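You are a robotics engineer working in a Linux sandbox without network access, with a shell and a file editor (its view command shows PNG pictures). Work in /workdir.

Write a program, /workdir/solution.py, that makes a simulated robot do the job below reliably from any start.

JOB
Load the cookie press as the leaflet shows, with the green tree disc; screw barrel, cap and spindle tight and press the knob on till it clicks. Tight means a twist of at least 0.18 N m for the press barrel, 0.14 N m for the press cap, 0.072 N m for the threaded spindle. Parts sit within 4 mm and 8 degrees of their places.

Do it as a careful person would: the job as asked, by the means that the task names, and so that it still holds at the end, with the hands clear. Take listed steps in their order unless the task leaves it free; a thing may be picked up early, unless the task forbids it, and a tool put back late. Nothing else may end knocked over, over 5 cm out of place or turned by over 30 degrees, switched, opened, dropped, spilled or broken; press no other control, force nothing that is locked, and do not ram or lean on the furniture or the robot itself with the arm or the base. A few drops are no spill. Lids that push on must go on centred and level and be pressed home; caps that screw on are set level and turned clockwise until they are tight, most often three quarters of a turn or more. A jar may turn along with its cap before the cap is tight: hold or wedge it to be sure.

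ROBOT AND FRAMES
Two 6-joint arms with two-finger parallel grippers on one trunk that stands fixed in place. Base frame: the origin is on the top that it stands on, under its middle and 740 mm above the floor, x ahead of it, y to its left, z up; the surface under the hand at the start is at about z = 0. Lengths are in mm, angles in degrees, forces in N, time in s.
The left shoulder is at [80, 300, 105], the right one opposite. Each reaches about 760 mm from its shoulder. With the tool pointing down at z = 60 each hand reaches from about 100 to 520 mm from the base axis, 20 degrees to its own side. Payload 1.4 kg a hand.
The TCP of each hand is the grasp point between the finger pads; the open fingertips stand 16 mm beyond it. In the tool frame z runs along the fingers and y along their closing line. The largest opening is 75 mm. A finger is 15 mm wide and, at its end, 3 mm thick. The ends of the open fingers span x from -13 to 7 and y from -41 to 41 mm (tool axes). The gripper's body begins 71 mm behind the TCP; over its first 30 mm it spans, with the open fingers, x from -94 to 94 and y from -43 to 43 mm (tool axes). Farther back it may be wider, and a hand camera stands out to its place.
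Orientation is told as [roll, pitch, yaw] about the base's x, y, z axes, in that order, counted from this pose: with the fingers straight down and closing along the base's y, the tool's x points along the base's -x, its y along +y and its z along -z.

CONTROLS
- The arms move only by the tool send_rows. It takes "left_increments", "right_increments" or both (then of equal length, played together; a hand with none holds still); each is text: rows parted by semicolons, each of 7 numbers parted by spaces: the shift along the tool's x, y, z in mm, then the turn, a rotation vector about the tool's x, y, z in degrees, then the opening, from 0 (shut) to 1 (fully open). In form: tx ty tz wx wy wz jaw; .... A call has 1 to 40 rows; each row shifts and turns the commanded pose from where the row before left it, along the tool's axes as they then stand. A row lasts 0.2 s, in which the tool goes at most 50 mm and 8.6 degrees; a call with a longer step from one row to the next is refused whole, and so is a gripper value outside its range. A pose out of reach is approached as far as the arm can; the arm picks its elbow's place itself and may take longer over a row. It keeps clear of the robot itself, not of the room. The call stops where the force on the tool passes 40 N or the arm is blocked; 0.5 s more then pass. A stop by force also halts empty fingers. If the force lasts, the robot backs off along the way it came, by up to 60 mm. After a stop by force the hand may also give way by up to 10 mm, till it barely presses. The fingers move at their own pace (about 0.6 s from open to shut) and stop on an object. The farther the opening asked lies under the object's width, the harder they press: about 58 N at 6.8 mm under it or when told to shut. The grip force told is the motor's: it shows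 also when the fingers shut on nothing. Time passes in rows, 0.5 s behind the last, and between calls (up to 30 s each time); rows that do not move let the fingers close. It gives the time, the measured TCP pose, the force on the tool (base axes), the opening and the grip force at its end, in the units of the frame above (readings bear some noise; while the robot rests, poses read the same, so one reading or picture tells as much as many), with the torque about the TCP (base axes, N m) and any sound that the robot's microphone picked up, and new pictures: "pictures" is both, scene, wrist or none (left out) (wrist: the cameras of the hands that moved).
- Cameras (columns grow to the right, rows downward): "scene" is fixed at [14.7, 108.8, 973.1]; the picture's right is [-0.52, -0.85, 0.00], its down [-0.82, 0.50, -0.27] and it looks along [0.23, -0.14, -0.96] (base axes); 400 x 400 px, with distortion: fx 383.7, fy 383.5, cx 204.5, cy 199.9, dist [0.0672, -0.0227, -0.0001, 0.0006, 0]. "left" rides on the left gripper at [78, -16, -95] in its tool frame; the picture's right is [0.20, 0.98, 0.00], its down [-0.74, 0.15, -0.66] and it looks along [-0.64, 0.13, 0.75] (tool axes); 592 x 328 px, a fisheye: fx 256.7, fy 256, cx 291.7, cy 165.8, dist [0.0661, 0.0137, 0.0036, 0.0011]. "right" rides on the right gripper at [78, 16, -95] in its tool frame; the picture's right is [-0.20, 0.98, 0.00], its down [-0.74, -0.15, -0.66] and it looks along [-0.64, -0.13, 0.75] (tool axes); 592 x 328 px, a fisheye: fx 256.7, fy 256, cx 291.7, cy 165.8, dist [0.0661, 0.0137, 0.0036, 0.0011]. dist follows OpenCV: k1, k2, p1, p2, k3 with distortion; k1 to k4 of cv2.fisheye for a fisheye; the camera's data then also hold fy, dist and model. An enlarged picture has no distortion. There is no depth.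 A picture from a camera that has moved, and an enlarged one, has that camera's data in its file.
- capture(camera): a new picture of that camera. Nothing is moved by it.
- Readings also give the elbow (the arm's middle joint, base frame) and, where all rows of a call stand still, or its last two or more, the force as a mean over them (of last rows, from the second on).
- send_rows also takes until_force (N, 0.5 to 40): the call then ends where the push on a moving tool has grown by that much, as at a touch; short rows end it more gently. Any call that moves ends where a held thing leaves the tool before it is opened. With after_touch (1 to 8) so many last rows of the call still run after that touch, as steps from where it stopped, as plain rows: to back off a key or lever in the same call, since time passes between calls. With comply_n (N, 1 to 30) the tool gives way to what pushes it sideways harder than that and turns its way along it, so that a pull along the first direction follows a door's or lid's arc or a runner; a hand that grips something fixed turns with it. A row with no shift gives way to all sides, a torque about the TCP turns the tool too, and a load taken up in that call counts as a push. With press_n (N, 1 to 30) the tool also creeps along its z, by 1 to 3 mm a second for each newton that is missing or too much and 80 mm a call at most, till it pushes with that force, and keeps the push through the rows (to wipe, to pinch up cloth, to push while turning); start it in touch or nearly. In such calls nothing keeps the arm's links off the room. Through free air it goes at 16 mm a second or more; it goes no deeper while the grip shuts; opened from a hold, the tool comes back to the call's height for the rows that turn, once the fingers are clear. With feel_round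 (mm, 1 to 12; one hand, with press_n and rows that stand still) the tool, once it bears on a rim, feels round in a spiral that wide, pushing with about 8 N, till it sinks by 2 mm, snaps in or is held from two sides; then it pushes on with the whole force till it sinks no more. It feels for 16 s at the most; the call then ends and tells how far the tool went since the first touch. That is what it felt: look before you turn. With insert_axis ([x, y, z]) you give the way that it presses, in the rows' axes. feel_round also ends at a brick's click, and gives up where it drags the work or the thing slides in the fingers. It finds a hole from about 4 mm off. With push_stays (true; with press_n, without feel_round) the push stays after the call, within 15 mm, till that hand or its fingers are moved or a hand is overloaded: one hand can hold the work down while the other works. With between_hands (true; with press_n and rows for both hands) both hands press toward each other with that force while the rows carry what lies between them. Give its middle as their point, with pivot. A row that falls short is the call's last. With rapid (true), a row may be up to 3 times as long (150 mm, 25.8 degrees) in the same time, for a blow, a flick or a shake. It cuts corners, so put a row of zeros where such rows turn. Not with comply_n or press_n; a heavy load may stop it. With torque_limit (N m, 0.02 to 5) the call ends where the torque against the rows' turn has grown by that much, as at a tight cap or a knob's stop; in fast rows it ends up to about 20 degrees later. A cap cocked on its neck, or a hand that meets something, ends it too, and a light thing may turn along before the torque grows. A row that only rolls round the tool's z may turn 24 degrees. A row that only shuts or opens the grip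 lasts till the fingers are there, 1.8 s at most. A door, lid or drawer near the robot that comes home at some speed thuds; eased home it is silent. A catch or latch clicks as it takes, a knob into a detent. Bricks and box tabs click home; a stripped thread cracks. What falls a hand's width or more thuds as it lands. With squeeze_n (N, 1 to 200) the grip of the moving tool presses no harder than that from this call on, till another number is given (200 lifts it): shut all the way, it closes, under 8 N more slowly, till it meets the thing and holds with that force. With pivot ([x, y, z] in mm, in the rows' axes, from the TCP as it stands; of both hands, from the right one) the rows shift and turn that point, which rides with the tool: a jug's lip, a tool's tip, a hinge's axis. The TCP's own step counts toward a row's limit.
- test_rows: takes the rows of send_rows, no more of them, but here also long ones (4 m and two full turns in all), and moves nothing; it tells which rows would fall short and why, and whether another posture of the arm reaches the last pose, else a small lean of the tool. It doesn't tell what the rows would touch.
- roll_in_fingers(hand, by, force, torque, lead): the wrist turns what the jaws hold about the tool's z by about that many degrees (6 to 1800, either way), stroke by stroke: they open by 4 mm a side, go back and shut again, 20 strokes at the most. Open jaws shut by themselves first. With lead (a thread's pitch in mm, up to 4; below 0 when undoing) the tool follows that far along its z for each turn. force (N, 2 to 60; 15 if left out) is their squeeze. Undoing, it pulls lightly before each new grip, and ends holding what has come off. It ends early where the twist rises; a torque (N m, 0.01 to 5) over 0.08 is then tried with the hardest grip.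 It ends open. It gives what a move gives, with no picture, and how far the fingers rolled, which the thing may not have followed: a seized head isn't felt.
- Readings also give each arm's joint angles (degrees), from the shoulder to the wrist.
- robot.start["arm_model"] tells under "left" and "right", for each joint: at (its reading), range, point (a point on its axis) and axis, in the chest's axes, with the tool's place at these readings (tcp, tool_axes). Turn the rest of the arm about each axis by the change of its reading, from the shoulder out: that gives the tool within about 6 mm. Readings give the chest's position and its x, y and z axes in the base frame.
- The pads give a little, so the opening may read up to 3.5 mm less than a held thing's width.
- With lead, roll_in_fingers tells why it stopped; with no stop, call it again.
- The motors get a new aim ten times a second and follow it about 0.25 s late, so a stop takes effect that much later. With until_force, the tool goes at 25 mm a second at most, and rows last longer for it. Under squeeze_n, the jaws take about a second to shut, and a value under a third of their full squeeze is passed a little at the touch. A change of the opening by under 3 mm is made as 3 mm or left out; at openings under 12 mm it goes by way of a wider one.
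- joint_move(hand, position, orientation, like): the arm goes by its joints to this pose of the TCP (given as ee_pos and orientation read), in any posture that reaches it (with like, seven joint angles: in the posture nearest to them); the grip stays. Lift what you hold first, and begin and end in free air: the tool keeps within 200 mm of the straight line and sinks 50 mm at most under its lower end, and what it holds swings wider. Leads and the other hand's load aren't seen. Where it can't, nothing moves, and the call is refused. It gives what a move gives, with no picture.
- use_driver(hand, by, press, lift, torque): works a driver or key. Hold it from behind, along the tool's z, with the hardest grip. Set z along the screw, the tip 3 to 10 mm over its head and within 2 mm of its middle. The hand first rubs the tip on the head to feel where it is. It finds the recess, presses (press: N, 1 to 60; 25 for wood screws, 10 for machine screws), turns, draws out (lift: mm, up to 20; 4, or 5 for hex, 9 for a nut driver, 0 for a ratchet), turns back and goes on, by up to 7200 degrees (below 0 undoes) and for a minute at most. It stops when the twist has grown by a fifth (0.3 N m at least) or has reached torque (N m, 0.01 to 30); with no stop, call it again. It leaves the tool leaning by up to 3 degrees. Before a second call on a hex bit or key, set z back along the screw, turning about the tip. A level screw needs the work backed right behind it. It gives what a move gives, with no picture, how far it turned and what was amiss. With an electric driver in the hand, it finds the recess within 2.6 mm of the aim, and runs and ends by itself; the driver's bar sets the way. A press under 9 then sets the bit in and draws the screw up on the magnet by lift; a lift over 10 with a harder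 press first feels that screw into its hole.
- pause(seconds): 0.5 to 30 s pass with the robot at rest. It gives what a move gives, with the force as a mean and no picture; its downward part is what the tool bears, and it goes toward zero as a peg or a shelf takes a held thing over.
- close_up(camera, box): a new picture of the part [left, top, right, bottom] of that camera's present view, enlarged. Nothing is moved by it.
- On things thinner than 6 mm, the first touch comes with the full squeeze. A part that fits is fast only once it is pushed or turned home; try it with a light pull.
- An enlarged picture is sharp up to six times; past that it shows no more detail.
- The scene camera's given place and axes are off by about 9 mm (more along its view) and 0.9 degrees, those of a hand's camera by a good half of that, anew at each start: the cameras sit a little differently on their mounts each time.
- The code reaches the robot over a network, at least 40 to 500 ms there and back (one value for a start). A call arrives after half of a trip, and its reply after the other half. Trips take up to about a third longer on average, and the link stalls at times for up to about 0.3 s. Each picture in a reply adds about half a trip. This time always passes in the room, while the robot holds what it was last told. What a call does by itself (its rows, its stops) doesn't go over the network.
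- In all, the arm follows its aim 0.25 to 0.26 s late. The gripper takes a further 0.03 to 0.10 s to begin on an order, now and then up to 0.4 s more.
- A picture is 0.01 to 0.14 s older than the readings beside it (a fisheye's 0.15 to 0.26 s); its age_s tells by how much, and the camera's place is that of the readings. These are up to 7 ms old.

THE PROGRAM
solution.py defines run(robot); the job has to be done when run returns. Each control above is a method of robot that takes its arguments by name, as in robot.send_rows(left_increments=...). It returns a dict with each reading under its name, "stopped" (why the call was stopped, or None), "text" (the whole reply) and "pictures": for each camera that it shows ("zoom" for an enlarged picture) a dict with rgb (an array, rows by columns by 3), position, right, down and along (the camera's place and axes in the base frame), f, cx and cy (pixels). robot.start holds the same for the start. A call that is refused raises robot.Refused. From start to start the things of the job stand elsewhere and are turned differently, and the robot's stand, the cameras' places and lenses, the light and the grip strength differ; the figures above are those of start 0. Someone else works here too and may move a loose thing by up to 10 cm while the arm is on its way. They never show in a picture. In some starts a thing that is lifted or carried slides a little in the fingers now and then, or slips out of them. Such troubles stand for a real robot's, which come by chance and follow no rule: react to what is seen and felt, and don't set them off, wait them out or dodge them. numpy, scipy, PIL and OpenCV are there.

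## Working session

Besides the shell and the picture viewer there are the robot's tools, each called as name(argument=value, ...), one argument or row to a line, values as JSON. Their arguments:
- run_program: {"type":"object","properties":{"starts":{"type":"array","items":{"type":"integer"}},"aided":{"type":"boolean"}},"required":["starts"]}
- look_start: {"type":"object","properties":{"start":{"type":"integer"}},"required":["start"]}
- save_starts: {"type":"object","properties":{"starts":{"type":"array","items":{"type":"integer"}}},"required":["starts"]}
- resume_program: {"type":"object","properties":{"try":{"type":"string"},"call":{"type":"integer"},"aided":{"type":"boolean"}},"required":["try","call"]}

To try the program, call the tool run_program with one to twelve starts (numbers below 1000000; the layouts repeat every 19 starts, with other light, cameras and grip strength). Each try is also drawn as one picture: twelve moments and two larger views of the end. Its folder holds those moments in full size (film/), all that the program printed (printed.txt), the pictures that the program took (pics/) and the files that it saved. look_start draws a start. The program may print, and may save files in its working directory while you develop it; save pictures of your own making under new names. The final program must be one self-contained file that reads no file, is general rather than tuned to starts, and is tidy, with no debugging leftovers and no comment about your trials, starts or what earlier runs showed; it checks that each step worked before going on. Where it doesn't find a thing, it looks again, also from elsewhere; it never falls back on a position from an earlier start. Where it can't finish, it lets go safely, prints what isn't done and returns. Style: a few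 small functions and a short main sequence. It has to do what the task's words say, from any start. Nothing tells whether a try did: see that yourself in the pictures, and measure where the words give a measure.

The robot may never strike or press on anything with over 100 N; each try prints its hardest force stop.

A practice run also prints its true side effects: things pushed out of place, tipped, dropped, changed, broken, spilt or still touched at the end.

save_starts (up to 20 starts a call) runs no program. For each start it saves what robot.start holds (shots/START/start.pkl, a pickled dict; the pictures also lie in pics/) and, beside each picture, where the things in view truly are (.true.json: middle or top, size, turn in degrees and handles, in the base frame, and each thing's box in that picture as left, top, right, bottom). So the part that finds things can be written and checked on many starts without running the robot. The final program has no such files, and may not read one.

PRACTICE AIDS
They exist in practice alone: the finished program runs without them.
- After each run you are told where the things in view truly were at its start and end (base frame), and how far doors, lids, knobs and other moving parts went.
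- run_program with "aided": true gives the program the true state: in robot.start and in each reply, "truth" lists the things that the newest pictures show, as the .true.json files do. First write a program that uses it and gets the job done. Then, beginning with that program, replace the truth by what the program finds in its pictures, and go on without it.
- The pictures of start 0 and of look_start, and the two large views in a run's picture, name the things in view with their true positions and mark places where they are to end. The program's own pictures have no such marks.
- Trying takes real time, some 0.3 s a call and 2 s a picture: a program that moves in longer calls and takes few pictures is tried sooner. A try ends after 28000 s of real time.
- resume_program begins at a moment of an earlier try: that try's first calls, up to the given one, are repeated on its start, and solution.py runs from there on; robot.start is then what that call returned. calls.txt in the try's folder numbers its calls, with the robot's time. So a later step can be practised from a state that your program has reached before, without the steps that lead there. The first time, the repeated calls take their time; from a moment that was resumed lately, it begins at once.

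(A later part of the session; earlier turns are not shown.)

```bash
cd /workdir && sed -n 520,1070p core.py
```

```text
STIFFNESS = np.array([350, 350, 350, 10, 10, 10])           # of the joints, N m a radian
FRICTION = np.array([0.04, 0.23, 0.17, 0.4, 0.48, 0.52])    # how far a moving joint trails its motor
SLACK = np.array([0.05, 0.07, 0.07, 0.1, 0.12, 0.25])       # misses that are not worth a correction
OPEN = 75


class Arm:
    """One arm. Its poses are true ones: the joint offsets are taken off on the way to the motors."""

    def __init__(self, robot, name, table):
        self.robot, self.name, self.table, self.side = robot, name, table, 1 if name == "left" else -1
        self.links = Linkage(robot.start["arm_model"][name], np.array(robot.start["chest position"]))
        self.offsets, self.lead = np.zeros((2, 6))
        self.opening, self.parked, self.clicked = OPEN, False, False
        self.load = self.hold = None        # the held part and its frame in the tool's
        self.grasp = self.source = None     # the grip's width on it, and its frame where it was taken
        self.read(robot.start)
        self.order, self.goal, self.lens = self.reading, self.q, robot.start["pictures"][name]
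        self.mount = self.told_mount = np.linalg.inv(self.reading) @ camera_pose(self.lens)

    def read(self, reply):
        def value(key):
            return np.array(reply[f"{self.name}_{key}"])
        axes = Rotation.from_euler("xyz", value("orientation"), degrees=True).as_matrix() @ HANGING
        self.reply, self.width, self.moment = reply, float(value("grip_width")), value("moment")
        self.force = value("mean force" if f"{self.name}_mean force" in reply else "force")
        self.note(pose(value("ee_pos"), axes))

    def note(self, reading):
        self.reading, self.q = reading, self.links.inverse(reading)[0]
        self.tool = self.links.forward(self.q + self.offsets)[0]
        if self.load:
            self.load.frame = self.tool @ self.hold

    @property
    def aim(self):
        """Where the tool is meant to be."""
        return self.links.forward(self.goal + self.offsets)[0]

    @property
    def span(self):
        """The opening that the fingers need room for."""
        return max(self.width, self.opening)

    def joints(self, goals):
        """The motor angles for true poses, and their room to the joints' ends."""
        q, room = self.links.inverse(goals)
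        q = q - self.offsets
        ends = np.minimum(q - self.links.limits[:, 0], self.links.limits[:, 1] - q).min(-1)
        return q, np.where(room > -90, ends, room)

    def rows(self, postures):
        """The rows that lead through motor angles, each with the pose that it orders."""
        for order in self.links.forward(np.clip(postures, *(self.links.limits + [1, -1]).T))[0]:
            pieces = 2
            while pieces > 1:
                step = np.linalg.inv(self.order) @ order
                shift, twist = step[:3, 3], turn_of(step[:3, :3])
                pieces = int(max(norm(shift) / 45, norm(twist) / 8)) + 1
                self.order = self.order @ pose(shift / pieces, turn(twist / pieces))
                values = (*shift / pieces, *twist / pieces, self.opening / OPEN)
                yield " ".join(f"{value:.3f}" for value in values), self.order

    def send(self, postures, **options):
        """Sends motor angles as rows, and sees to it that the arm got there with its load."""
        rows, orders = zip(*self.rows(postures))
        for first in range(0, len(rows), 40):
            self.read(self.robot.send_rows(**{f"{self.name}_increments": ";".join(rows[first:first + 40])}, **options))
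            self.clicked |= "snap" in self.reply["text"] or "click" in self.reply["text"]
            short = np.linalg.inv(self.reading) @ orders[first:first + 40][-1]
            far = norm(short[:3, 3]) > 30 or norm(turn_of(short[:3, :3])) > 15
            fault = self.reply["stopped"] or (far and "out of reach" in self.reply["text"] and "out of reach")
            if fault:
                self.order, self.goal, self.lead = self.reading, self.q, np.zeros(6)
            if self.load and self.width < self.grasp - 8:
                lost, self.load = self.load, None
                raise Slipped(lost.name)
            if fault:
                raise Trouble(f"the {self.name} arm was stopped ({fault})")

    def move(self, postures=(), rest=0, push=0.0, **options):
        """Follows postures, leading each joint by what friction and a downward push take from it."""
        postures = list(postures) or [self.goal]
        postures = np.array(postures + postures[-1:] * rest)
        tool, points, axes = self.links.forward(postures + self.offsets)
        torques = np.cross(axes, tool[:, None, :3, 3] - points) @ -UP * np.reshape(push, (-1, 1)) / 1000
        orders = postures + np.degrees(torques / STIFFNESS)
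        for order, posture in zip(orders, postures):
            self.lead = np.where(np.abs(posture - self.goal) > 0.03, FRICTION * np.sign(posture - self.goal), self.lead)
            order += self.lead
            self.goal = posture
        self.send(orders, **options)

    def nudge(self, posture):
        """Goes to a posture close by, making up for what the joints have missed of the last one."""
        miss, way = self.goal - self.q, posture - self.q
        self.goal, self.lead = posture, np.where(np.abs(way) > SLACK, FRICTION * np.sign(way), self.lead)
        share = np.where(np.abs(miss) > SLACK, 0.9 if np.abs(miss).max() > 1 else 0.6, 0)
        self.order = self.links.forward(self.links.inverse(self.order)[0] - share * miss)[0]
        self.move(rest=2)

    def settle(self, tolerance, tries=2):
        for _ in range(tries):
            if norm(self.aim[:3, 3] - self.tool[:3, 3]) > tolerance or np.abs(self.goal - self.q).max() > 0.6 * tolerance:
                self.nudge(self.goal)

    def creep(self, goal):
        """Nears a pose in short steps. No joint has to turn back then, to go on along the same line."""
        for posture in self.line(goal, 2.2):
            self.nudge(posture)

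    def paced(self, path, pace):
        """Postures along path(0..1), no farther apart than pace mm and 6 degrees."""
        tools = self.links.forward(path(np.linspace(0, 1, 13)[:, None]))[0]
        steps = np.linalg.inv(tools[:-1]) @ tools[1:]
        rows = 12 * max(norm(steps[:, :3, 3]).max() / pace, norm(turn_of(steps[:, :3, :3])).max() / 6)
        return path(np.linspace(0, 1, int(rows) + 2)[1:, None])

    def line(self, goal, pace):
        """Postures to a pose, straight in space."""
        start = self.aim
        shift, twist = goal[:3, 3] - start[:3, 3], turn_of(goal[:3, :3] @ start[:3, :3].T)
        return self.paced(
            lambda t: self.joints(pose(start[:3, 3] + t * shift, turn(t * twist) @ start[:3, :3]))[0], pace)

    def clearance(self, q, width, but=(), ground=None):
        """How far the hand, its load and the forearm keep from everything.

        With a ground under them, the fingers' ends and the load count as needing less room.
        """
        tool, joints, _ = self.links.forward(q + self.offsets)
        balls = hand_balls(width, self.side)
        if self.load:
            along = np.linspace(0, self.load.height, 6)[:, None, None] * UP
            rim = turn(np.arange(0, 360, 45)[:, None] * UP) @ X * self.load.radius
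            balls = np.r_[balls, np.pad(carry(self.hold, (along + rim).reshape(-1, 3)), ((0, 0), (0, 1)))]
        middles, ends = carry(tool, balls[:, :3]), (balls[:, 2] > -30) & (ground is not None)
        floor = np.where(ends, (ground or 0) - 4, self.table.floor)
        gaps = np.minimum(self.table.gap(middles, [self.load, *but]), middles[..., 2] - floor) - balls[:, 3]
        forearm = np.concatenate([joints[..., 2:, :], (joints[..., 2:5, :] + joints[..., 3:, :]) / 2], -2)
        return np.minimum(np.where(ends, 2 * gaps + 3, gaps).min(-1), self.table.gap(forearm, [self.load]).min(-1) - 45)

    def ease(self, tools, width, but=(), ground=None):
        """How well the arm can stand at each pose: the least of its room in the joints and to things."""
        q, room = self.joints(tools)
        return np.minimum(room, self.clearance(q, width, but, ground)) + 0.03 * np.minimum(room, 60)

    def route(self, goal):
        """Postures that lead to a pose round everything on the table."""
        end, room = self.joints(goal)
        if room < -2:
            raise Trouble(f"the {self.name} arm can't reach there")
        ends = np.array([self.goal, end])
        share = np.linspace(0, 1, 14)[:, None]
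        at_ends = self.clearance(ends, self.span)[:, None] - 2
        spread = np.linspace(0, 1, 1500)[:, None] * [25, 25, 25, 30, 25, 25]
        vias = ends.mean(0) + spread * np.random.default_rng(0).normal(size=spread.shape)
        vias = vias[np.all((vias > self.links.limits[:, 0] + 3) & (vias < self.links.limits[:, 1] - 3), -1)]
        for margin, batch in itertools.product((18, 8), np.array_split(vias, [1, *range(10, len(vias), 40)])):
            legs = ends[:, None] + share * (batch[:, None, None] - ends[:, None])
            need = np.minimum(margin, at_ends + (2 * margin - 6) * share.T)
            free = np.all(self.clearance(legs, self.span) > need, axis=(1, 2))
            if free.any():
                stops = [ends[0], batch[free.argmax()], ends[1]]
                return np.concatenate([self.paced(lambda t: a + t * (b - a), 30) for a, b in zip(stops, stops[1:])])
        raise Trouble(f"the {self.name} arm finds no free way")

    def travel(self, goal):
        self.parked = False
        self.move(self.route(goal), rest=2)
        self.settle(3)

    def glide(self, goal, pace=8):
        self.move(self.line(goal, pace), rest=2)

    def retreat(self):
        """Backs out along the fingers till they have room to open."""
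        ways = np.arange(30, 90, 10)
        tools = pose(-np.outer(ways, self.aim[:3, 2])) @ self.aim
        self.glide(tools[np.argmax(np.minimum(self.ease(tools, OPEN), 16) - ways / 20)])
        self.opening = OPEN

    def jaws(self, opening, rest=2, **options):
        self.opening = min(opening, OPEN)
        self.move(rest=rest, **options)

    def view(self, picture):
        self.note(camera_pose(picture) @ np.linalg.inv(self.told_mount))
        return View(self, picture)

    def zoom(self, points, margin=12):
        """An enlarged picture of the part of the view that holds these points."""
        pixels = View(self, self.lens).project(points)
        middle, half = (pixels.max(0) + pixels.min(0)) / 2, np.ptp(pixels, axis=0).max() / 2 + margin
        size = np.array(self.lens["rgb"].shape[1::-1])
        half = min(max(half, 45), size.min() / 2)
        middle = np.clip(middle, half, size - half)
        box = [int(v) for v in (*(middle - half), *(middle + half))]
        return self.view(self.robot.close_up(camera=self.name, box=box)["pictures"]["zoom"])



# ---------------------------------------------------------------- fitting parts to pictures

BINS = 81       # offsets at which an edge is looked for
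SEEN = 0.2      # the least match of a part that an enlarged picture shows


def evidence(part, view, others, reach):
    """For each edge point that the view shows: how the picture changes across it, within reach mm.

    Returns the edge strengths by offset, the points, and the directions of the offsets.
    """
    points, directions = part.edges(view.eye, 2.0)
    seen = view.clear(view.project(points))
    for body in dict.fromkeys([part, *others]):
        if seen.any():
            seen[seen] = ~body.hides(points[seen], view.eye)
    points, directions = points[seen], directions[seen]
    dent = part.frame[:3, :3] @ part.dent
    points = points - np.outer((points - part.at(0)) @ dent, unit(dent))
    pixels, normals = view.project(points), unit(np.cross(directions, view.eye - points))
    if not len(points):
        return np.zeros((0, BINS)), points, normals
    square = unit(view.project(points + directions) - pixels) @ [[0, 1], [-1, 0]]
    scale = np.sum((view.project(points + normals) - pixels) * square, -1)
    spots = pixels[:, None] + (square * scale[:, None])[:, None] * np.linspace(-reach, reach, BINS)[:, None]
    blur = max(np.median(np.abs(scale)) * reach / 16, 0.6 * view.grain)
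    gx, gy = (cv2.remap(slope, spots.astype(np.float32), None, cv2.INTER_LINEAR) for slope in view.slopes(blur))
    crossing = norm(gx * square[:, None, :1] + gy * square[:, None, 1:])
    running = norm(gy * square[:, None, :1] - gx * square[:, None, 1:])
    strength = np.maximum(crossing - 1.5 * running, 0) * view.clear(spots)
    return np.sqrt(strength / (strength + 0.15)), points, normals


def match(parts, views, others, reach):
    """How well the parts' edges meet those in the views, against what lies within reach mm of them."""
    strength = np.concatenate([evidence(part, view, [*parts, *others], reach)[0] for part in parts for view in views])
    middle = strength[:, BINS // 2 - 6:BINS // 2 + 7]
    return np.sum(middle.max(1) - np.median(strength, 1)) / (len(strength) + 25 * len(views))


def fit(parts, views, shift, tilt, pivot, others=(), rounds=(1, 0.5, 0.25, 0.12)):
    """Moves parts, as one body, to where their edges best meet those in the views.

    They may lie off by about shift along and tilt about the pivot's axes.
    """
    spread, random = np.r_[shift * np.ones(3), tilt * np.ones(3)] + 1e-3, np.random.default_rng(0)
    size = max(norm(part.middle - pivot[:3, 3]) + max(part.height / 2, part.radius) for part in parts)
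    gone = np.zeros(6)
    for share in rounds:
        scatter = spread * share
        reach = max(2.5 * scatter[:3].max() + np.radians(scatter[3:].max()) * size, 1.5)
        found = [evidence(part, view, [*parts, *others], reach) for part in parts for view in views]
        strength, points, normals = map(np.concatenate, zip(*found))
        if len(strength) < 20:
            return
        table = np.pad(strength - np.percentile(strength, 30, axis=1, keepdims=True), ((0, 0), (1, 1)))
        levers = np.radians(np.cross(points - pivot[:3, 3], normals))
        slopes = np.c_[normals @ pivot[:3, :3], levers @ pivot[:3, :3]] * (BINS - 1) / 2 / reach
        step, cover = np.zeros(6), np.diag(scatter ** 2)
        for _ in range(8):
            steps = random.multivariate_normal(step, cover, 400, method="eigh")
            bins = np.clip(steps @ slopes.T + (BINS + 2) / 2, 0, BINS + 1).astype(int)
            merit = table[np.arange(len(table)), bins].mean(1)
            best = steps[np.argsort(merit - 0.002 * np.sum(((gone + steps) / spread) ** 2, -1))[-30:]]
            step, cover = best.mean(0), np.cov(best.T) + 0.05 * cover
        gone += step
        motion = pivot @ pose(step[:3], turn(step[3:])) @ np.linalg.inv(pivot)
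        pivot = motion @ pivot
        for part in parts:
            part.frame = motion @ part.frame


def sight(parts, view, shift, tilt, pivot, others):
    """Fits parts to an enlarged picture, first close by and then farther off. False if it doesn't show them."""
    start = [part.frame for part in parts]
    best = (SEEN, start)
    for scale in (1, 3):
        if scale > 1:
            fit(parts, [view], scale * np.array(shift), scale * np.array(tilt), pivot, others, (1, 0.6, 0.35))
        fit(parts, [view], shift, tilt, parts[0].frame @ np.linalg.inv(start[0]) @ pivot, others)
        merit = match(parts, [view], others, 3) - 0.015 * (scale - 1)
        best = max(best, (merit, [part.frame for part in parts]), key=lambda option: option[0])
        for part, frame in zip(parts, start):
            part.frame = frame
    for part, frame in zip(parts, best[1]):
        part.frame = frame
    return best[0] > SEEN


# ---------------------------------------------------------------- finding things

# Colours against the table's wood: the mean and the spread of brightness and two hues.
LOOKS = {
    "green": [(-0.4, -1.15, 0.2), (0.3, 0.25, 0.12)],
    "yellow": [(0, -0.5, 0.8), (0.3, 0.15, 0.22)],
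    "red": [(-0.5, 1.25, -0.18), (0.3, 0.28, 0.1)],
    "orange": [(-0.8, 0.42, 0.3), (0.35, 0.13, 0.16)],
    "cream": [(0, -0.105, 0.15), (0.3, 0.03, 0.09)],
    "grey": [(-0.3, 0.01, -0.16), (0.45, 0.035, 0.09)],
}
WOOD, PAPER = (0.25, 0.025, 0.06), (0.15, 0.025, 0.05)       # the spreads of the two backgrounds
COLOURS = {"disc": "green", "cross disc": "yellow", "star disc": "red", "knob": "red", "cap": "orange",
           "ring": "orange", "dough": "cream", "barrel": None, "piston": "grey", "spindle": "grey"}
SPARES = ("cross disc", "star disc")
VOXEL, CORNER, GRID = 4, np.array([80, -480, 2]), (120, 240, 32)
VOXELS = (np.moveaxis(np.indices(GRID), 0, -1) * VOXEL + CORNER).astype(np.float32)
RESTS = [UP, -UP] + [turn(yaw * UP) @ turn(tilt * Y) @ UP for tilt, step in ((45, 45), (90, 15))
                     for yaw in range(0, 360, step)]


def backgrounds(view, table):
    """The pixels that look toward the table's top, and those that look toward the leaflet."""
    rays = view.rays(np.indices(view.rgb.shape[1::-1]).T) @ view.frame[:3, :3].T
    ground = view.eye + rays * (view.eye[2] / np.maximum(-rays[..., 2:], 1e-3))
    frame, half = table.leaflet
    eye, along = carry(np.linalg.inv(frame), view.eye), rays @ frame[:3, :3]
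    face = eye + along * ((-half[0] - eye[0]) / np.maximum(along[..., :1], 1e-3))
    paper = np.all(np.abs(face[..., 1:]) < half[1:] + [10, 5], -1) & (carry(frame, face)[..., 2] > 0)
    top = np.all((ground[..., :2] > [20, -600]) & (ground[..., :2] < [600, 600]), -1) & ~paper
    return top & ~view.fingers, paper & ~view.fingers


def colour_shares(view, top, paper):
    """For each pixel, how likely it has each of the looks."""
    tones = cv2.GaussianBlur(view.tones, (0, 0), 0.8) - np.median(view.tones[top], axis=0)
    tones[..., 1] -= 0.65 * tones[..., 2]

    def odds(mean, spread):
        return np.exp(-np.sum(((tones - mean) / spread) ** 2, -1) / 2) / np.prod(spread)
    rivals = 3 + 3 * odds(0, WOOD)
    if paper.any():
        rivals += 30 * paper * odds(np.median(tones[paper], axis=0), PAPER)
    looks = np.stack([odds(*look) for look in LOOKS.values()], -1)
    return (looks / (looks + rivals[..., None])).astype(np.float32)


def colour_votes(views, table):
    """For each look, in what share of the views each voxel over the table shows it."""
    votes, count = np.zeros((*GRID, len(LOOKS)), np.float32), np.full(GRID, 2, np.float32)
    for view in views:
        (top, paper), pixels = backgrounds(view, table), view.project(VOXELS)
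        if top.sum() < 3000:
            continue
        seen = view.inside(pixels)
        columns, rows = np.moveaxis(np.where(seen[..., None], pixels + 0.5, 0).astype(int), -1, 0)
        seen &= (top | paper)[rows, columns]
        votes[seen] += colour_shares(view, top, paper)[rows[seen], columns[seen]]
        count += seen
    return dict(zip(LOOKS, np.moveaxis(votes / count[..., None], -1, 0)))


def peaks(score, count=4):
    """The best cells of a map of the table, as their scores and places."""
    for _ in range(count):
        cell = np.array(np.unravel_index(score.argmax(), score.shape))
        yield score.max(), np.append(CORNER[:2] + cell * VOXEL, 0)
        score[tuple(slice(max(k - 8, 0), k + 9) for k in cell)] = -1


def coloured_places(part, votes):
    """Likely ways for a part to rest on the table: with its colour within it, and none of it around."""
    part.frame = pose(-part.height / 2 * UP)
    cloud = np.random.default_rng(0).uniform(-1, 1, (30000, 3)) * (np.array([part.radius] * 2 + [part.height / 2]) + 12)
    gap = part.gap(cloud)
    inner, outer = cloud[gap < 0][:150], cloud[(gap > 5) & (gap < 12)][:150]
    layers = np.pad(np.moveaxis(votes, 2, 0), ((0, 0), (20, 20), (20, 20)))

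    def mean(points):
        cells = np.rint((points - CORNER * UP) / VOXEL).astype(int) + [20, 20, 0]
        cells = cells[(cells[:, 2] >= 0) & (cells[:, 2] < GRID[2])]
        return sum(layers[z, x:x + GRID[0], y:y + GRID[1]] for x, y, z in cells) / len(cells)

    for axis, floor in itertools.product(RESTS, (4, POST) if part.height < 5 else (6,)):
        frame = standing((0, 0, 0), axis)
        frame = lifted(frame, floor - carry(frame, inner)[:, 2].min())
        for score, place in peaks(mean(carry(frame, inner)) - mean(carry(frame, outer))):
            yield score * (1.5 if axis[2] == 1 else 1), pose(place) @ frame @ part.frame


def lying_places(part, views):
    """Likely places of a lying tube, which mirrors the table: each edge votes for the axis it would outline."""
    votes, levels = np.zeros((2, 2, 24, *GRID[:2])), (part.radius, part.radius + BOARD)
    for view in views:
        gx, gy = (slope[..., 0] for slope in view.slopes(1.0))
        edge = cv2.Canny((1000 * gx).astype(np.int16), (1000 * gy).astype(np.int16), 50, 100, L2gradient=True) > 0
        edge &= ~view.fingers
        pixels = np.argwhere(edge)[:, ::-1]
        rays, beside = (view.rays(p) @ view.frame[:3, :3].T for p in (pixels, pixels + unit(np.c_[gy[edge], -gx[edge]])))
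        normals = unit(np.cross(rays, beside))
        yaws = np.degrees(np.arctan2(normals[:, 0], -normals[:, 1])) % 180
        normals *= np.sign(np.sum(normals * np.cross(turn(yaws[:, None] * UP) @ X, rays), -1))[:, None]
        for k, side in np.ndindex(2, 2):
            start = view.eye + (2 * side - 1) * part.radius * normals
            far = (start[:, 2] - levels[k]) / np.maximum(-rays[:, 2], 1e-3)
            cells = ((start + rays * far[:, None] - CORNER)[:, :2] / VOXEL + 0.5)
            votes[k, side] += np.histogramdd(np.c_[yaws / 7.5, cells], [np.arange(n + 1) for n in votes.shape[2:]])[0]
    votes = ndimage.gaussian_filter1d(np.sqrt(votes), 0.6, 2, mode="wrap")
    cells = np.moveaxis(np.indices((33, 33)) - 16, 0, -1) * VOXEL
    for k, j in np.ndindex(2, 24):
        axis = turn(7.5 * (j + 0.5) * UP) @ X
        off = cells @ np.cross(UP, axis)[:2]
        line = (np.abs(cells @ axis[:2]) < part.height / 2) * (np.exp(-off ** 2 / 12) - 0.35 * np.exp(-off ** 2 / 100))
        for score, place in peaks(np.minimum(*(cv2.filter2D(side, -1, line) for side in votes[k, :, j]))):
            yield score, standing(place + levels[k] * UP - part.height / 2 * axis, axis)


def best_views(part, views, count=8):
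    def worth(view):
        return view.clear(view.project(outline([part]))).mean() / norm(view.eye - part.middle)
    return sorted(views, key=worth)[-count:]


def find(table, part, views, votes):
    """Stands a part where it best fits the views, and tells how well it does."""
    if part.name == "barrel":
        places, shift = lying_places(part, views), (2.5, 2.5, 10)
    else:
        votes = votes[COLOURS[part.name]].copy()
        votes[votes > 0.05] *= table.gap(VOXELS[votes > 0.05], table.stands) > 2
        if part.name in SPARES:
            votes *= norm(VOXELS - table.stands[0].middle) < 120
        places, shift = coloured_places(part, votes), (5, 5, 3)
    tried, options = [], [(0, -1, part.frame)]
    for score, part.frame in sorted(places, key=lambda place: -place[0]):
        if len(tried) == 10 or (tried and score < 0.6 * options[1][1]):
            break
        if table.gap(part.middle[None], table.stands) > 8 and not any(
                norm(middle - part.middle) < 25 and abs(axis @ part.axis) > 0.8 for middle, axis in tried):
            tried.append((part.middle, part.axis))
            near = best_views(part, views)
            fit([part], near, shift, (3, 3, 0), part.centre, rounds=(1, 0.5))
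            fit([part], near, 2, (8, 8, 0), part.centre, rounds=(1, 0.5, 0.25))
            options.append((match([part], near, [], 6), score, part.frame))
    merit, _, part.frame = max(options, key=lambda option: option[0] * option[1])
    return merit


def find_leaflet(views):
    """The box round the leaflet, from the features that lie in its leaning plane."""
    points = []
    for i, j, a, b in matched_rays(views):
        a, b, base = a @ views[i].frame[:3, :3].T, b @ views[j].frame[:3, :3].T, views[j].eye - views[i].eye
        square = np.cross(a, b)
        good = (np.abs(unit(square) @ base) < 2) & (norm(square) > 0.15)
        points.append((views[i].eye + a * (np.sum(np.cross(base, b) * square, -1) / norm(square) ** 2)[:, None])[good])
    points = np.concatenate(points)
    points = points[np.all((points > [250, -500, 15]) & (points < [750, 500, 300]), -1)]
    trios = points[np.random.default_rng(0).integers(len(points), size=(500, 3))]
    normals = unit(np.cross(trios[:, 1] - trios[:, 0], trios[:, 2] - trios[:, 0]))
    near = np.abs(points @ normals.T - np.sum(normals * trios[:, 0], -1)) < 5
    points = points[near[:, (near.sum(0) * (np.abs(normals[:, 0]) > 0.5)).argmax()]]
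    normal = np.linalg.svd(points - points.mean(0), full_matrices=False)[2][2]
    back = normal * np.sign(normal[0])
    side = unit(np.cross(UP, back))
    frame = pose(points.mean(0), np.column_stack([back, side, np.cross(back, side)]))
    ends = np.percentile((points - points.mean(0)) @ side, [0.5, 99.5])
    half = np.array([40, np.ptp(ends) / 2 + 25, 160])
    return frame @ pose([half[0] - 2, ends.mean(), half[2] - 10 - frame[2, 3] / frame[2, 2]]), half


# ---------------------------------------------------------------- survey

# For the left arm, mirrored for the right: the tool's x, y, z, yaw, pitch and lean.
LOOKOUTS = [(320, 300, 160, 0, 0, 0), (210, 330, 165, -80, 5, 12), (215, 280, 160, -10, 3, 0),
            (250, 130, 160, -20, 0, 0), (220, 30, 170, -100, 5, 25), (160, 80, 270, -45, 35, 0),
            (220, 160, 190, 0, 40, -30), (260, 330, 270, -55, 35, 25)]
PARKING = (230, 350, 220, 10, 22, 0)


def station(arm, x, y, z, yaw, pitch, lean):
    return pose([x, y * arm.side, z], facing(yaw * arm.side, pitch, lean * arm.side))


def park(arms):
    for arm in arms:
        if not arm.parked:
            arm.travel(station(arm, *PARKING))
            arm.parked = True


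def tour(arm, attempt):
    """Pictures from an arm's lookouts. These shift from one attempt to the next, and rise over what is in the way."""
    views, random = [], np.random.default_rng(attempt)
    for lookout in LOOKOUTS:
        lookout = lookout + min(attempt, 1) * random.uniform(-1, 1, 6) * [25, 25, 0, 15, 0, 0]
        for rise in (0, 50, 100):
            tool = station(arm, *lookout + rise * np.array([0, 0, 1, 0, 0.25, 0]))
            if arm.joints(tool)[1] > 1 and arm.clearance(arm.joints(tool)[0], arm.width) > 15:
                arm.travel(tool)
                views.append(arm.view(arm.robot.capture(camera=arm.name)["pictures"][arm.name]))
                break
    park([arm])
    return views


def chart(table, views, but=(), missing=None):
    """Maps the parts that lie about. One that the views hardly show stays where it was, unless it is missed there."""
    votes, known = colour_votes(views, table), table.parts
    table.parts = {part.name: part for part in but if part} if known and known["ring"] in but else {}
    for name in COLOURS:
        part = known.get(name) or Part(name)
        before = part.frame
        if part not in but and find(table, part, views, votes) < 0.14 and before is not None and name != missing:
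            part.frame = before
        table.parts[name] = part
        for stand, (owner, level) in zip(table.stands, (("disc", POST), ("spindle", BOARD))):
            upright = abs(part.axis[2]) > 0.95 and abs(outline([part])[:, 2].min() - level - 3) < 8
            if name == owner and part not in but and (upright or before is None):
                stand.frame = pose(part.middle * [1, 1, 0])
        if name == "ring":
            table.press = table.press or [part]
            table.stack(part.middle, part.height / 2)
    table.floor = BOARD


def first_survey(arms, table):
    views = []
    for arm in arms:
        arm.glide(pose([-10, 0, 150 - arm.aim[2, 3]]) @ arm.aim, 12)
        views += tour(arm, 0)
    calibrate(arms, views)
    table.leaflet = find_leaflet(views)
    chart(table, views)


def search(arms, table, name, attempt):
    """Surveys the table anew for a missing thing, well clear of where a missing press may stand."""
    fixtures = table.fixtures
    if name == "press":
        top = max(outline(table.press)[:, 2])
        table.fixtures = fixtures + [pillar("unknown", table.press[0].at(0), 120, top)]
    table.floor = TALLEST
    try:
        park(arms)
        views = [view for arm in arms for view in tour(arm, attempt)]
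    finally:
        table.fixtures, table.floor = fixtures, BOARD
    placed = [arm.load for arm in arms] + table.press[int(name == "press"):]
    chart(table, views, placed, "ring" if name == "press" else name)


# ---------------------------------------------------------------- looking closely

Vantage = namedtuple("Vantage", "score arm tool")


def vantage(arms, parts, points, way, slant):
    """The best pose for a hand's camera to see points of some parts from, at a slant to a direction."""
    middle, distance = (points.max(0) + points.min(0)) / 2, 125 + 0.7 * np.ptp(points, axis=0).max()
```

```bash
cd /workdir && sed -n 1063,1590p core.py
```

```text
# ---------------------------------------------------------------- looking closely

Vantage = namedtuple("Vantage", "score arm tool")


def vantage(arms, parts, points, way, slant):
    """The best pose for a hand's camera to see points of some parts from, at a slant to a direction."""
    middle, distance = (points.max(0) + points.min(0)) / 2, 125 + 0.7 * np.ptp(points, axis=0).max()
    frames, options = pose(middle, facing(*grid(YAWS[::2], np.arange(-20, 61, 10), (-25, 0, 25)))), []
    for arm in arms:
        spot = arm.mount[:3, 3] * [1, 0, 1] + distance * turn((-12 if arm.load else -28) * Y) @ UP
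        tools = frames @ pose(-spot)
        lines = (tools @ arm.mount)[:, :3, 3] - middle
        off = np.abs(angle(lines, way) - slant)
        tools, lines, off = tools[off < 25], lines[off < 25], off[off < 25]
        free = arm.table.gap(middle + lines[:, None] * np.linspace(0.2, 1, 9)[:, None], [arm.load, *parts]).min(-1)
        score = np.minimum(np.minimum(arm.ease(tools, arm.span), free - 5), 20) - off / 2.5 - effort(arm, tools)
        options.append(Vantage(score.max() - 4 * arm.parked, arm, tools[score.argmax()]))
    return max(options, key=lambda option: option.score)


def effort(arm, tools):
    return 0.015 * norm(turn_of(tools[:, :3, :3] @ arm.tool[:3, :3].T))


def go(arms, arm, tool):
    """Takes one hand to a pose, with the other out of its way."""
    park([other for other in arms if other is not arm])
    arm.travel(tool)


def find_exactly(arm, part):
    view = arm.zoom(outline([part]), 30)
    if not sight([part], view, 3, (3, 3, 0), part.centre, arm.table.around(part)):
        raise Missing(part.name)


def find_press(arm, view, height, but):
    """Finds the press without one part in an enlarged picture, most exactly about a height."""
    table = arm.table
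    shown = [part for part in table.press if part.name not in INNER and part is not but]
    seen = sight(shown, view, (2.5, 2.5, 1.5), (0.2, 0.2, 0), table.seat(height), [but, *table.press])
    table.stack(table.press[0].at(height), height)
    return seen


def rim_edge(part, view, radius, height):
    """How marked an edge there is at a radius of the barrel's end, once that end is fitted to the view."""
    fit([part], [view], 1.5, (1, 1, 0), part.frame @ pose(height * UP))
    radii = np.arange(20, 24, 0.1)
    pixels = view.project(part.circle(radii, height))
    tones = cv2.remap(view.tones, pixels.astype(np.float32), None, cv2.INTER_LINEAR)
    steps = norm(np.gradient(ndimage.uniform_filter1d(tones, 3, 0), axis=0)) * view.clear(pixels).all(0)
    return (steps / (steps.max(0) + 0.01)).mean(1)[np.abs(radii - radius) < 0.25].max()


def tell_ends(arms, part):
    """Finds the barrel's foot, which alone takes the ring's thread. Its top is chamfered inside."""
    foot, top = (vantage(arms, [part], part.circle(part.radius, height), way, 32)
                 for height, way in ((0, -part.axis), (part.height, part.axis)))
    if foot.score > top.score:
        top = foot
        part.reverse()
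    go(arms, top.arm, top.tool)
    find_exactly(top.arm, part)
    view = top.arm.zoom(part.circle(part.radius, part.height))
    chamfered = rim_edge(part, view, 21.8, part.height)
    part.reverse()
    if chamfered > rim_edge(part, view, 21, 0):
        part.reverse()


def astray(table, part, height):
    """How far a part's foot is beside the press's axis, how far above a height, and how much it leans."""
    offset = part.at(0) - table.seat(height)[:3, 3]
    return norm(offset[:2]), offset[2], angle(part.axis, UP)


def green_share(view, points):
    columns, rows = np.rint(view.project(points)[view.clear(view.project(points))]).astype(int).T
    return np.sum(view.rgb[rows, columns, 1] > view.rgb[rows, columns, 0]) / max(len(rows), 1)


def inspect(arms, table, part):
    """Checks that a part which the hand has left rests in the press. If not, it no longer counts to it."""
    place, ring = PLACES[part.name], table.press[0]
    _, arm, tool = vantage(arms, table.press, outline(table.press), UP, place.slant)
    go(arms, arm, tool)
    view = arm.zoom(outline(table.press))
    if not find_press(arm, view, place.rim, part):
        raise Missing("press")
    table.press.remove(part)
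    if part.name == "disc":     # the ring's wall mirrors it, so its colour tells more than its edges
        seen = green_share(view, ring.circle(26, place.rim)) < 0.03 and green_share(view, ring.circle(19, 12)) > 0.5
    else:
        seen = sight([part], view, (1, 1, 2), (2, 2, 0), part.centre, table.press)
    if not seen:
        raise Missing(part.name)
    aside, above, lean = astray(table, part, place.rest)
    if part.name == "barrel" and above < -2.6:
        part.reverse()
        raise Trouble("the barrel's thread doesn't catch this way up")
    if aside > 3.5 or above > 3.5 or lean > 6:
        raise Trouble(f"the {part.name} sits {above:.0f} mm high, {aside:.0f} mm aside and {lean:.0f} degrees askew")
    table.add(part, place.rest)


# ---------------------------------------------------------------- taking

# The height on the part that meets this spot of the tool, the tool's pitches against the part's
# axis (the best first), and the squeeze in N.
Grip = namedtuple("Grip", "height spot pitches squeeze")
GRIPS = {
    "disc": Grip(1.2, (2, 0, 12), (12, 20, 4, 28, -8), 25),
    "barrel": Grip(72, (-2, 0, 2), (55, 63, 45, -55, -65, -45, 70), 200),
    "dough": Grip(70, (0, 0, 8), (20, 28, 12, 36, 45, 55, 65, -55, 75, -65), 4),
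    "piston": Grip(19.5, (2, 0, 12.5), (12, 20, 28, 4, -8, -20), 200),
    "cap": Grip(8, (1, 0, 10), (12, 20, 28, 4, -8, -20), 200),
    "spindle": Grip(89, (-1, 0, 4), (30, 25, 36, 45, 55, 65, -55, -65), 200),
    "knob": Grip(9, (1, 0, 10), (28, 22, 35, -28, -36, -45), 200),
}
CROSSWISE = (80, -80, 65, -65, 95, -95, 55, -55, 110, -110)       # pitches for a part that is only laid aside
LONG, EITHER_WAY_UP = ("barrel", "dough", "spindle"), ("disc", "dough")
STANDOFF = 48       # how far behind a grip the hand stops to look

Stance = namedtuple("Stance", "score arm tool")     # the tool's pose in the part's frame


def holding(grip, pitch):
    """The frame of a part in that of the tool which grips it."""
    return pose(grip.spot) @ np.linalg.inv(pose(grip.height * UP, facing(0, pitch)))


def girth(part, height):
    radii = np.arange(0, 40, 0.25)
    return 2 * radii[part.gap(carry(part.frame, np.outer(radii, X) + height * UP)) <= 0].max()


def ground(part):
    return min(outline([part])[:, 2].min(), BOARD + 5)


def room_at_press(arm, part, hold, width):
    """For each yaw, how well the arm can stand over the press and put a part in."""
    table, place = arm.table, PLACES[part.name]
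    low, high = (arm.ease(spun(table.seat(level), YAWS) @ np.linalg.inv(hold), width, [part, *table.press], 0)
                 for level in (max(place.rest, place.rim + 12 - GRIPS[part.name].height), place.rim + 20))
    return np.minimum(low, high + 2)


def stance(arms, part, aside):
    """The best arm and grip to take a part with and, unless it is only laid aside, to put it in."""
    grip, turns, best = GRIPS[part.name], spun(np.eye(4), YAWS), Stance(0, None, None)
    width = girth(part, grip.height) + 9
    if part.name in EITHER_WAY_UP or (aside and part.name == "barrel"):
        turns = np.r_[turns, turns @ part.end_for_end]
    near_first = sorted(arms, key=lambda arm: -arm.side * part.middle[1])
    for (rank, pitch), arm in itertools.product(enumerate(CROSSWISE if aside else grip.pitches), near_first):
        hold = holding(grip, pitch)
        tools = part.frame @ turns @ np.linalg.inv(hold)
        tools = tools[tools[:, 2, 2] < -0.3]
        if len(tools) and best.score < 15 - 0.5 * rank:
            score = np.minimum(arm.ease(tools, width, [part], ground(part)),
                               arm.ease(backed(tools, STANDOFF), OPEN, [], ground(part)) + 3)
            worth = min(score.max(), 16) - 0.5 * rank
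            if worth > best.score and not aside:
                worth = min(worth, room_at_press(arm, part, hold, width).max() - 0.5 * rank)
            if worth > best.score:
                tool = tools[np.argmax(score - effort(arm, tools))]
                best = Stance(worth, arm, np.linalg.inv(part.frame) @ tool)
    return best


def approach(arms, part, aside):
    """Brings a hand right behind its grip on a part, and finds the part exactly from there."""
    for _ in range(3):
        _, arm, tool = stance(arms, part, aside)
        if arm is None:
            raise Trouble(f"there is no room to grip the {part.name} as it lies")
        foot, axis = part.at(0), part.axis
        go(arms, arm, backed(part.frame @ tool, STANDOFF))
        find_exactly(arm, part)
        if norm(part.at(0) - foot) < 9 and angle(part.axis, axis) < 6:
            break
    return arm, part.frame @ tool


def measure_load(arm, view):
    """Finds how the load sits in the fingers."""
    part = arm.load
    pivot = arm.tool @ pose(GRIPS[part.name].spot)
    seen = sight([part], view, (2, 0.5, 2), (0.7, 3, 0.7), pivot, arm.table.around(part))
    arm.hold = np.linalg.inv(arm.tool) @ part.frame
    return seen


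def take(arms, part, aside=False):
    """Grips a part and lifts it. Tells which arm has it."""
    grip = GRIPS[part.name]
    width = girth(part, grip.height)
    arm, tool = approach(arms, part, aside)
    rooms = [arm.ease(tool, width + spare, [part], ground(part)) for spare in (9, 16)]
    arm.opening = width + (16 if rooms[1] > min(rooms[0], 10) - 1 else 9)
    tips = carry(tool, finger_corners(arm.opening)[:, 0].reshape(-1, 3))[:, 2].min()
    tool = lifted(tool, max(ground(part) + min(grip.height - 2.7, 2) - tips, 0))
    arm.glide(backed(tool, 28), 10)
    arm.settle(1.2)
    arm.glide(tool, 7)
    if tips > ground(part):
        arm.settle(1.2)
    arm.jaws(0, 6, squeeze_n=grip.squeeze)
    if not 0.7 * width < arm.width < width + 4:
        raise Missing(part.name)
    if part.name in EITHER_WAY_UP and part.axis @ tool[:3, 2] > 0:
        part.reverse()
    part.dent = max(1 - arm.width / width, 0) * arm.tool[:3, 1] @ part.frame[:3, :3] * (part.name == "dough")
    arm.load, arm.hold = part, np.linalg.inv(arm.tool) @ part.frame
    arm.grasp, arm.source = arm.width, part.frame
    arm.glide(lifted(arm.aim, 50))
    measure_load(arm, arm.zoom(outline([part]), 20))
    return arm


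def let_go(arm, opening):
    if arm.load:
        arm.load.dent, arm.load = np.zeros(3), None
    arm.jaws(opening, 3)
    arm.retreat()


def set_down(arm, tool):
    """Lowers the load at a pose of the tool till it bears on the table, and lets go."""
    arm.travel(lifted(tool, 45))
    arm.glide(lifted(tool, 12))
    arm.settle(1.5)
    for height in range(9, -13, -3):
        arm.glide(lifted(tool, height))
        if arm.tool[2, 3] > arm.aim[2, 3] + 2.5:
            break
    let_go(arm, arm.width + 12)


def lay_aside(arm):
    """Lays a long part on the bare table and square to the arm, where it can be gripped from either end."""
    part, table, pitches = arm.load, arm.table, np.arange(-70, 71)
    pitch = pitches[np.abs((facing(0, pitches) @ arm.hold[:3, 2])[:, 2]).argmin()]
    bearing, reach, side = grid(np.arange(-70, 71, 5), (260, 300, 340, 380), (-90, 90))
    spots = arm.links.points[0] * [1, 1, 0] + reach[:, None] * (turn(bearing[:, None] * UP) @ X)
    tools = pose(spots + part.radius * UP, facing(bearing + side, pitch)) @ pose(-carry(arm.hold, part.height / 2 * UP))
    off_boards = norm(spots[:, None] - [stand.at(0) for stand in table.stands]).min(-1) - BOARD_SPAN
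    score = np.minimum(arm.ease(tools, OPEN, [], 0), 13) + np.minimum(table.gap(spots, [part]), 70) / 5
    set_down(arm, tools[np.argmax(score + np.minimum(off_boards, 0) / 5 - norm(spots - table.press[0].middle) / 100)])


def fetch(arms, table, part):
    """Takes a part such that it can go in foot first. One that lies badly for that is first laid aside."""
    if part.name == "barrel" and astray(table, part, 0)[0] > 10:
        tell_ends(arms, part)
    if part.name in LONG and part.axis[2] < 0.7 and stance(arms, part, False).score < 6:
        lay_aside(take(arms, part, aside=True))
    return take(arms, part)


# ---------------------------------------------------------------- putting in

def longest_run(free):
    """The highest yaw and the span of the longest run of free yaws."""
    labels = ndimage.label(np.tile(free, 2))[0]
    run = np.flatnonzero(labels == np.bincount(labels, labels > 0).argmax()) if free.any() else np.zeros(1)
    span = min(6 * np.ptp(run), 150)
    return YAWS[0] + 6 * run.mean() + span / 2, span


def over(arm, height, yaw):
    """The tool's pose that holds its load on the press's axis."""
    return spun(arm.table.seat(height), yaw) @ np.linalg.inv(arm.hold)


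def look_at_both(arm):
    """Finds the load and the press in one picture. Tells whether it shows the press."""
    rim = PLACES[arm.load.name].rim
    view = arm.zoom(np.r_[outline([arm.load]), arm.table.press[0].circle(32, rim)])
    if not measure_load(arm, view):
        raise Trouble(f"the {arm.load.name} doesn't show in the fingers")
    return find_press(arm, view, rim, arm.load)


def deepest(arm, yaw, opening):
    """How low the load can be held before it rests or the fingers near the press."""
    place = PLACES[arm.load.name]
    levels = np.arange(place.rim + 12, place.rest - 2.5, -0.5)
    balls = np.r_[hand_balls(arm.width, arm.side), hand_balls(opening, arm.side)]
    gaps = arm.table.gap(carry(over(arm, levels, yaw), balls[:, :3]), [arm.load]) - balls[:, 3]
    return levels[max(np.cumprod(gaps.min(-1) > 2.8).sum() - 1, 0)]


def bring(arm, yaw):
    """Carries the load over the press. Where it will hide the press, the hand first looks from elsewhere."""
    table, height = arm.table, PLACES[arm.load.name].rim + 20
    hidden = arm.hold[0, 2] > 0.25
    arm.travel(vantage([arm], table.press, outline(table.press), UP, 40).tool if hidden else over(arm, height, yaw))
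    if not look_at_both(arm):
        raise Missing("press")
    if hidden:
        arm.travel(over(arm, height, yaw))


def line_up(arm, yaw, level):
    """Brings the load's foot to a level on the press's axis, from above."""
    for _ in range(4):
        arm.glide(over(arm, level + 8, yaw), 5)
        arm.creep(over(arm, level, yaw))
        look_at_both(arm)
        aside, _, lean = astray(arm.table, arm.load, level)
        if aside < 0.9 and lean < 2:
            return


def insert(arm, yaw, opening):
    """Lowers the load into the press as far as the fingers can go with it."""
    part, place = arm.load, PLACES[arm.load.name]
    for _ in range(4):
        depth = deepest(arm, yaw, opening)
        start = max(place.rim + 3, depth)
        line_up(arm, yaw, start)
        if depth > place.rim:
            return
        above_rim = arm.aim
        for level in sorted({max(depth, place.rim - 12), depth}, reverse=True):
            arm.glide(lifted(above_rim, level - start), 3 if level > place.rim - 20 else 8)
            measure_load(arm, arm.zoom(outline([part]), 20))
            aside, above, lean = astray(arm.table, part, max(level, place.rest))
            if aside > 4 or above > 2.7 or lean > 6:
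                break
        else:
            return
        arm.glide(lifted(above_rim, 8), 5)
        look_at_both(arm)
    raise Trouble(f"the {part.name} doesn't go in")


def press_home(arm):
    """Pushes the load down ever harder till it has clicked."""
    for push in range(8, 34, 4):
        arm.move(rest=2, push=push)
        if arm.clicked:
            break
    arm.move(rest=3, push=np.linspace(push, 0, 5)[1:])
    if not arm.clicked:
        raise Trouble(f"the {arm.load.name} doesn't click")


def put_in(arm):
    part, place = arm.load, PLACES[arm.load.name]
    opening = girth(part, GRIPS[part.name].height) + (4 if part.name == "piston" else 12)
    room = room_at_press(arm, part, arm.hold, opening)
    yaw, span = longest_run(room > min(8, room.max() - 3)) if part.name == "spindle" else (YAWS[room.argmax()], 0)
    bring(arm, yaw)
    arm.clicked = False
    insert(arm, yaw, opening)
    if part.name == "knob":
        press_home(arm)
    arm.load, part.dent = None, np.zeros(3)
    arm.table.add(part, place.rest)
    if part.name == "spindle":      # it stands by itself only once its thread has caught
        stroke(arm, part.frame, arm.hold, yaw, span, THREADS["spindle"]._replace(push=6), [])
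    let_go(arm, opening)


# ---------------------------------------------------------------- screwing

# How a threaded part is gripped, its thread's lead, the twist that is tight in N m, and the push in N
# by which the table's friction holds the press against that twist.
Thread = namedtuple("Thread", "grip lead tight push")
THREADS = {
    "barrel": Thread(Grip(95, (0, 0, 4), (12, 20, 4, 28), 200), 3, 0.18, 27),
    "cap": Thread(GRIPS["cap"]._replace(pitches=(12, 20, 28, 4)), 3, 0.14, 23),
    "spindle": Thread(GRIPS["spindle"]._replace(pitches=(25, 30, 20, 36)), 4, 0.072, 15),
}


def free_turn(arm, part, hold):
    """The first yaw and the span of the longest free stroke round a part's axis."""
    tools = spun(part.frame, YAWS) @ np.linalg.inv(hold)
    rooms = [arm.ease(backed(tools, by), OPEN, arm.table.press, 0) for by in (0, 35)]
    return longest_run((rooms[0] > 9) & (rooms[1] > 3))


def best_turner(arms, part, grip):
    """The arm and the hold that give the longest strokes."""
    def worth(option):
        arm, pitch = option
        return free_turn(arm, part, holding(grip, pitch))[1] - 2 * abs(pitch - 12) - 20 * arm.parked
    arm, pitch = max(itertools.product(arms, grip.pitches), key=worth)
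    return arm, holding(grip, pitch)


def is_tight(twists, thread):
    """Whether the last two twists pass the wrist's own friction by the tight one."""
    return len(twists) > 2 and min(twists[-2:]) - min(np.median(twists), 0.14) > thread.tight + 0.015


def stroke(arm, axis, hold, start, span, thread, twists):
    """Turns the gripped part clockwise while pressing down, noting the twists. Tells the yaw that it got to."""
    push = thread.push
    arm.move(rest=3, push=np.linspace(0, push, 4))
    for angles in np.split(np.linspace(0, span, 4 * int(span / 26 + 1) + 1)[1:], int(span / 26 + 1)):
        tools = spun(lifted(axis, -thread.lead * angles / 360), start - angles) @ np.linalg.inv(hold)
        arm.move(arm.joints(tools)[0], push=push)
        twists.append(arm.moment[2])
        push = np.clip(push + 0.5 * (thread.push - arm.force[2]), 0.5 * thread.push, thread.push + 5)
        if angles[0] > span / 8 + 10 and is_tight(twists, thread):
            break
    arm.move(rest=3, push=np.linspace(push, 0, 5)[1:])
    return start - angles[-1]


def follow(arm, part):
    """Finds the press, and how high the part that is being screwed in stands in it."""
    table, rim = arm.table, PLACES[part.name].rim
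    view = arm.zoom(np.r_[outline([part]), table.press[0].circle(32, rim)])
    if not sight([part], view, (2, 2, 1.2), (0.3, 0.3, 0), part.centre, table.press):
        raise Missing("press")
    foot = part.middle - part.height / 2 * UP
    table.stack(np.append(foot[:2], table.press[0].at(0)[2]), 0)
    find_press(arm, view, rim, part)
    part.level = foot[2] - table.press[0].at(0)[2]
    table.stack(foot, part.level)


def screw(arms, table, part):
    thread, place, twists = THREADS[part.name], PLACES[part.name], []
    arm, hold = best_turner(arms, part, thread.grip)
    opening = girth(part, thread.grip.height) + 16

    def gripping(yaw):
        return spun(part.frame, yaw) @ np.linalg.inv(hold)
    start, span = free_turn(arm, part, hold)
    go(arms, arm, backed(gripping(start), 35))
    arm.opening, left = opening, ((place.rest - place.seat) / thread.lead + 1.2) * 360
    follow(arm, part)
    while left > 0 and span > 20:
        arm.glide(gripping(start), 7)
        arm.settle(1.5)
        arm.jaws(0, squeeze_n=200)
        yaw = stroke(arm, part.frame, hold, start, span, thread, twists)
        left, part.level = left - (start - yaw), max(part.level - thread.lead * (start - yaw) / 360, place.seat)
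        table.stack(np.append(carry(arm.tool @ hold, thread.grip.height * UP)[:2], table.press[0].at(0)[2]), 0)
        arm.jaws(opening)
        if not is_tight(twists, thread):
            start, span = free_turn(arm, part, hold)
            start = yaw + (start - yaw + 90) % 360 - 90
        arm.move(arm.joints(gripping(np.linspace(yaw, start, int(abs(start - yaw) / 6) + 2)))[0], rest=2)
        follow(arm, part)
        if is_tight(twists, thread) and part.level < place.seat + 2.5:
            arm.retreat()
            part.level = place.seat
            return
    raise Trouble(f"the {part.name} doesn't get tight")


# ---------------------------------------------------------------- the job

def withdraw(arm):
    """Gets a hand clear after a step went wrong. It keeps what it holds."""
    if arm.parked:
        return
    try:
        arm.move(rest=5)
        if arm.load:
            arm.glide(lifted(arm.aim, np.clip(PLACES[arm.load.name].rim + 20 - arm.load.at(0)[2], 0, 70)))
        elif arm.opening < OPEN or arm.clearance(arm.q, OPEN) < 10:
            let_go(arm, arm.width + 12)
    except Trouble as trouble:
        print(f"while withdrawing: {trouble}")


def give_up(arm):
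    """Puts back what the hand holds, and gets it clear."""
    try:
        if arm.load:
            set_down(arm, arm.source @ np.linalg.inv(arm.hold))
        park([arm])
    except Trouble as trouble:
        print(f"while clearing the {arm.name} hand: {trouble}")


def assemble(arms, table, part):
    """Puts a part in its place in the press, and tries again where that goes wrong."""
    missing, place = None, PLACES[part.name]
    for attempt in range(1, 9):
        try:
            if missing:
                search(arms, table, missing, attempt)
            if part not in table.press:
                put_in(next((arm for arm in arms if arm.load), None) or fetch(arms, table, part))
            if part.level == place.rest:
                inspect(arms, table, part)
            if part.name in THREADS:
                screw(arms, table, part)
            return
        except Trouble as trouble:
            print(f"{part.name}: {trouble}")
            missing = getattr(trouble, "name", None)
            if isinstance(trouble, Slipped) and astray(table, part, 0)[0] < 15:      # it may have fallen in
                missing = None
                table.add(part, place.rest)
            for arm in arms:
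                withdraw(arm)
    raise Trouble(f"gave up on the {part.name}")


def run(robot):
    table, steps = Table(), list(PLACES)
    arms = [Arm(robot, name, table) for name in ("left", "right")]
    try:
        first_survey(arms, table)
        while steps:
            assemble(arms, table, table.parts[steps[0]])
            steps.pop(0)
        print("The press is loaded, tight and has its knob on.")
    except (Trouble, robot.Refused) as trouble:
        print(f"Stopped: {trouble}. Not done: {', '.join(steps)}.")
    for arm in arms:
        give_up(arm)
```

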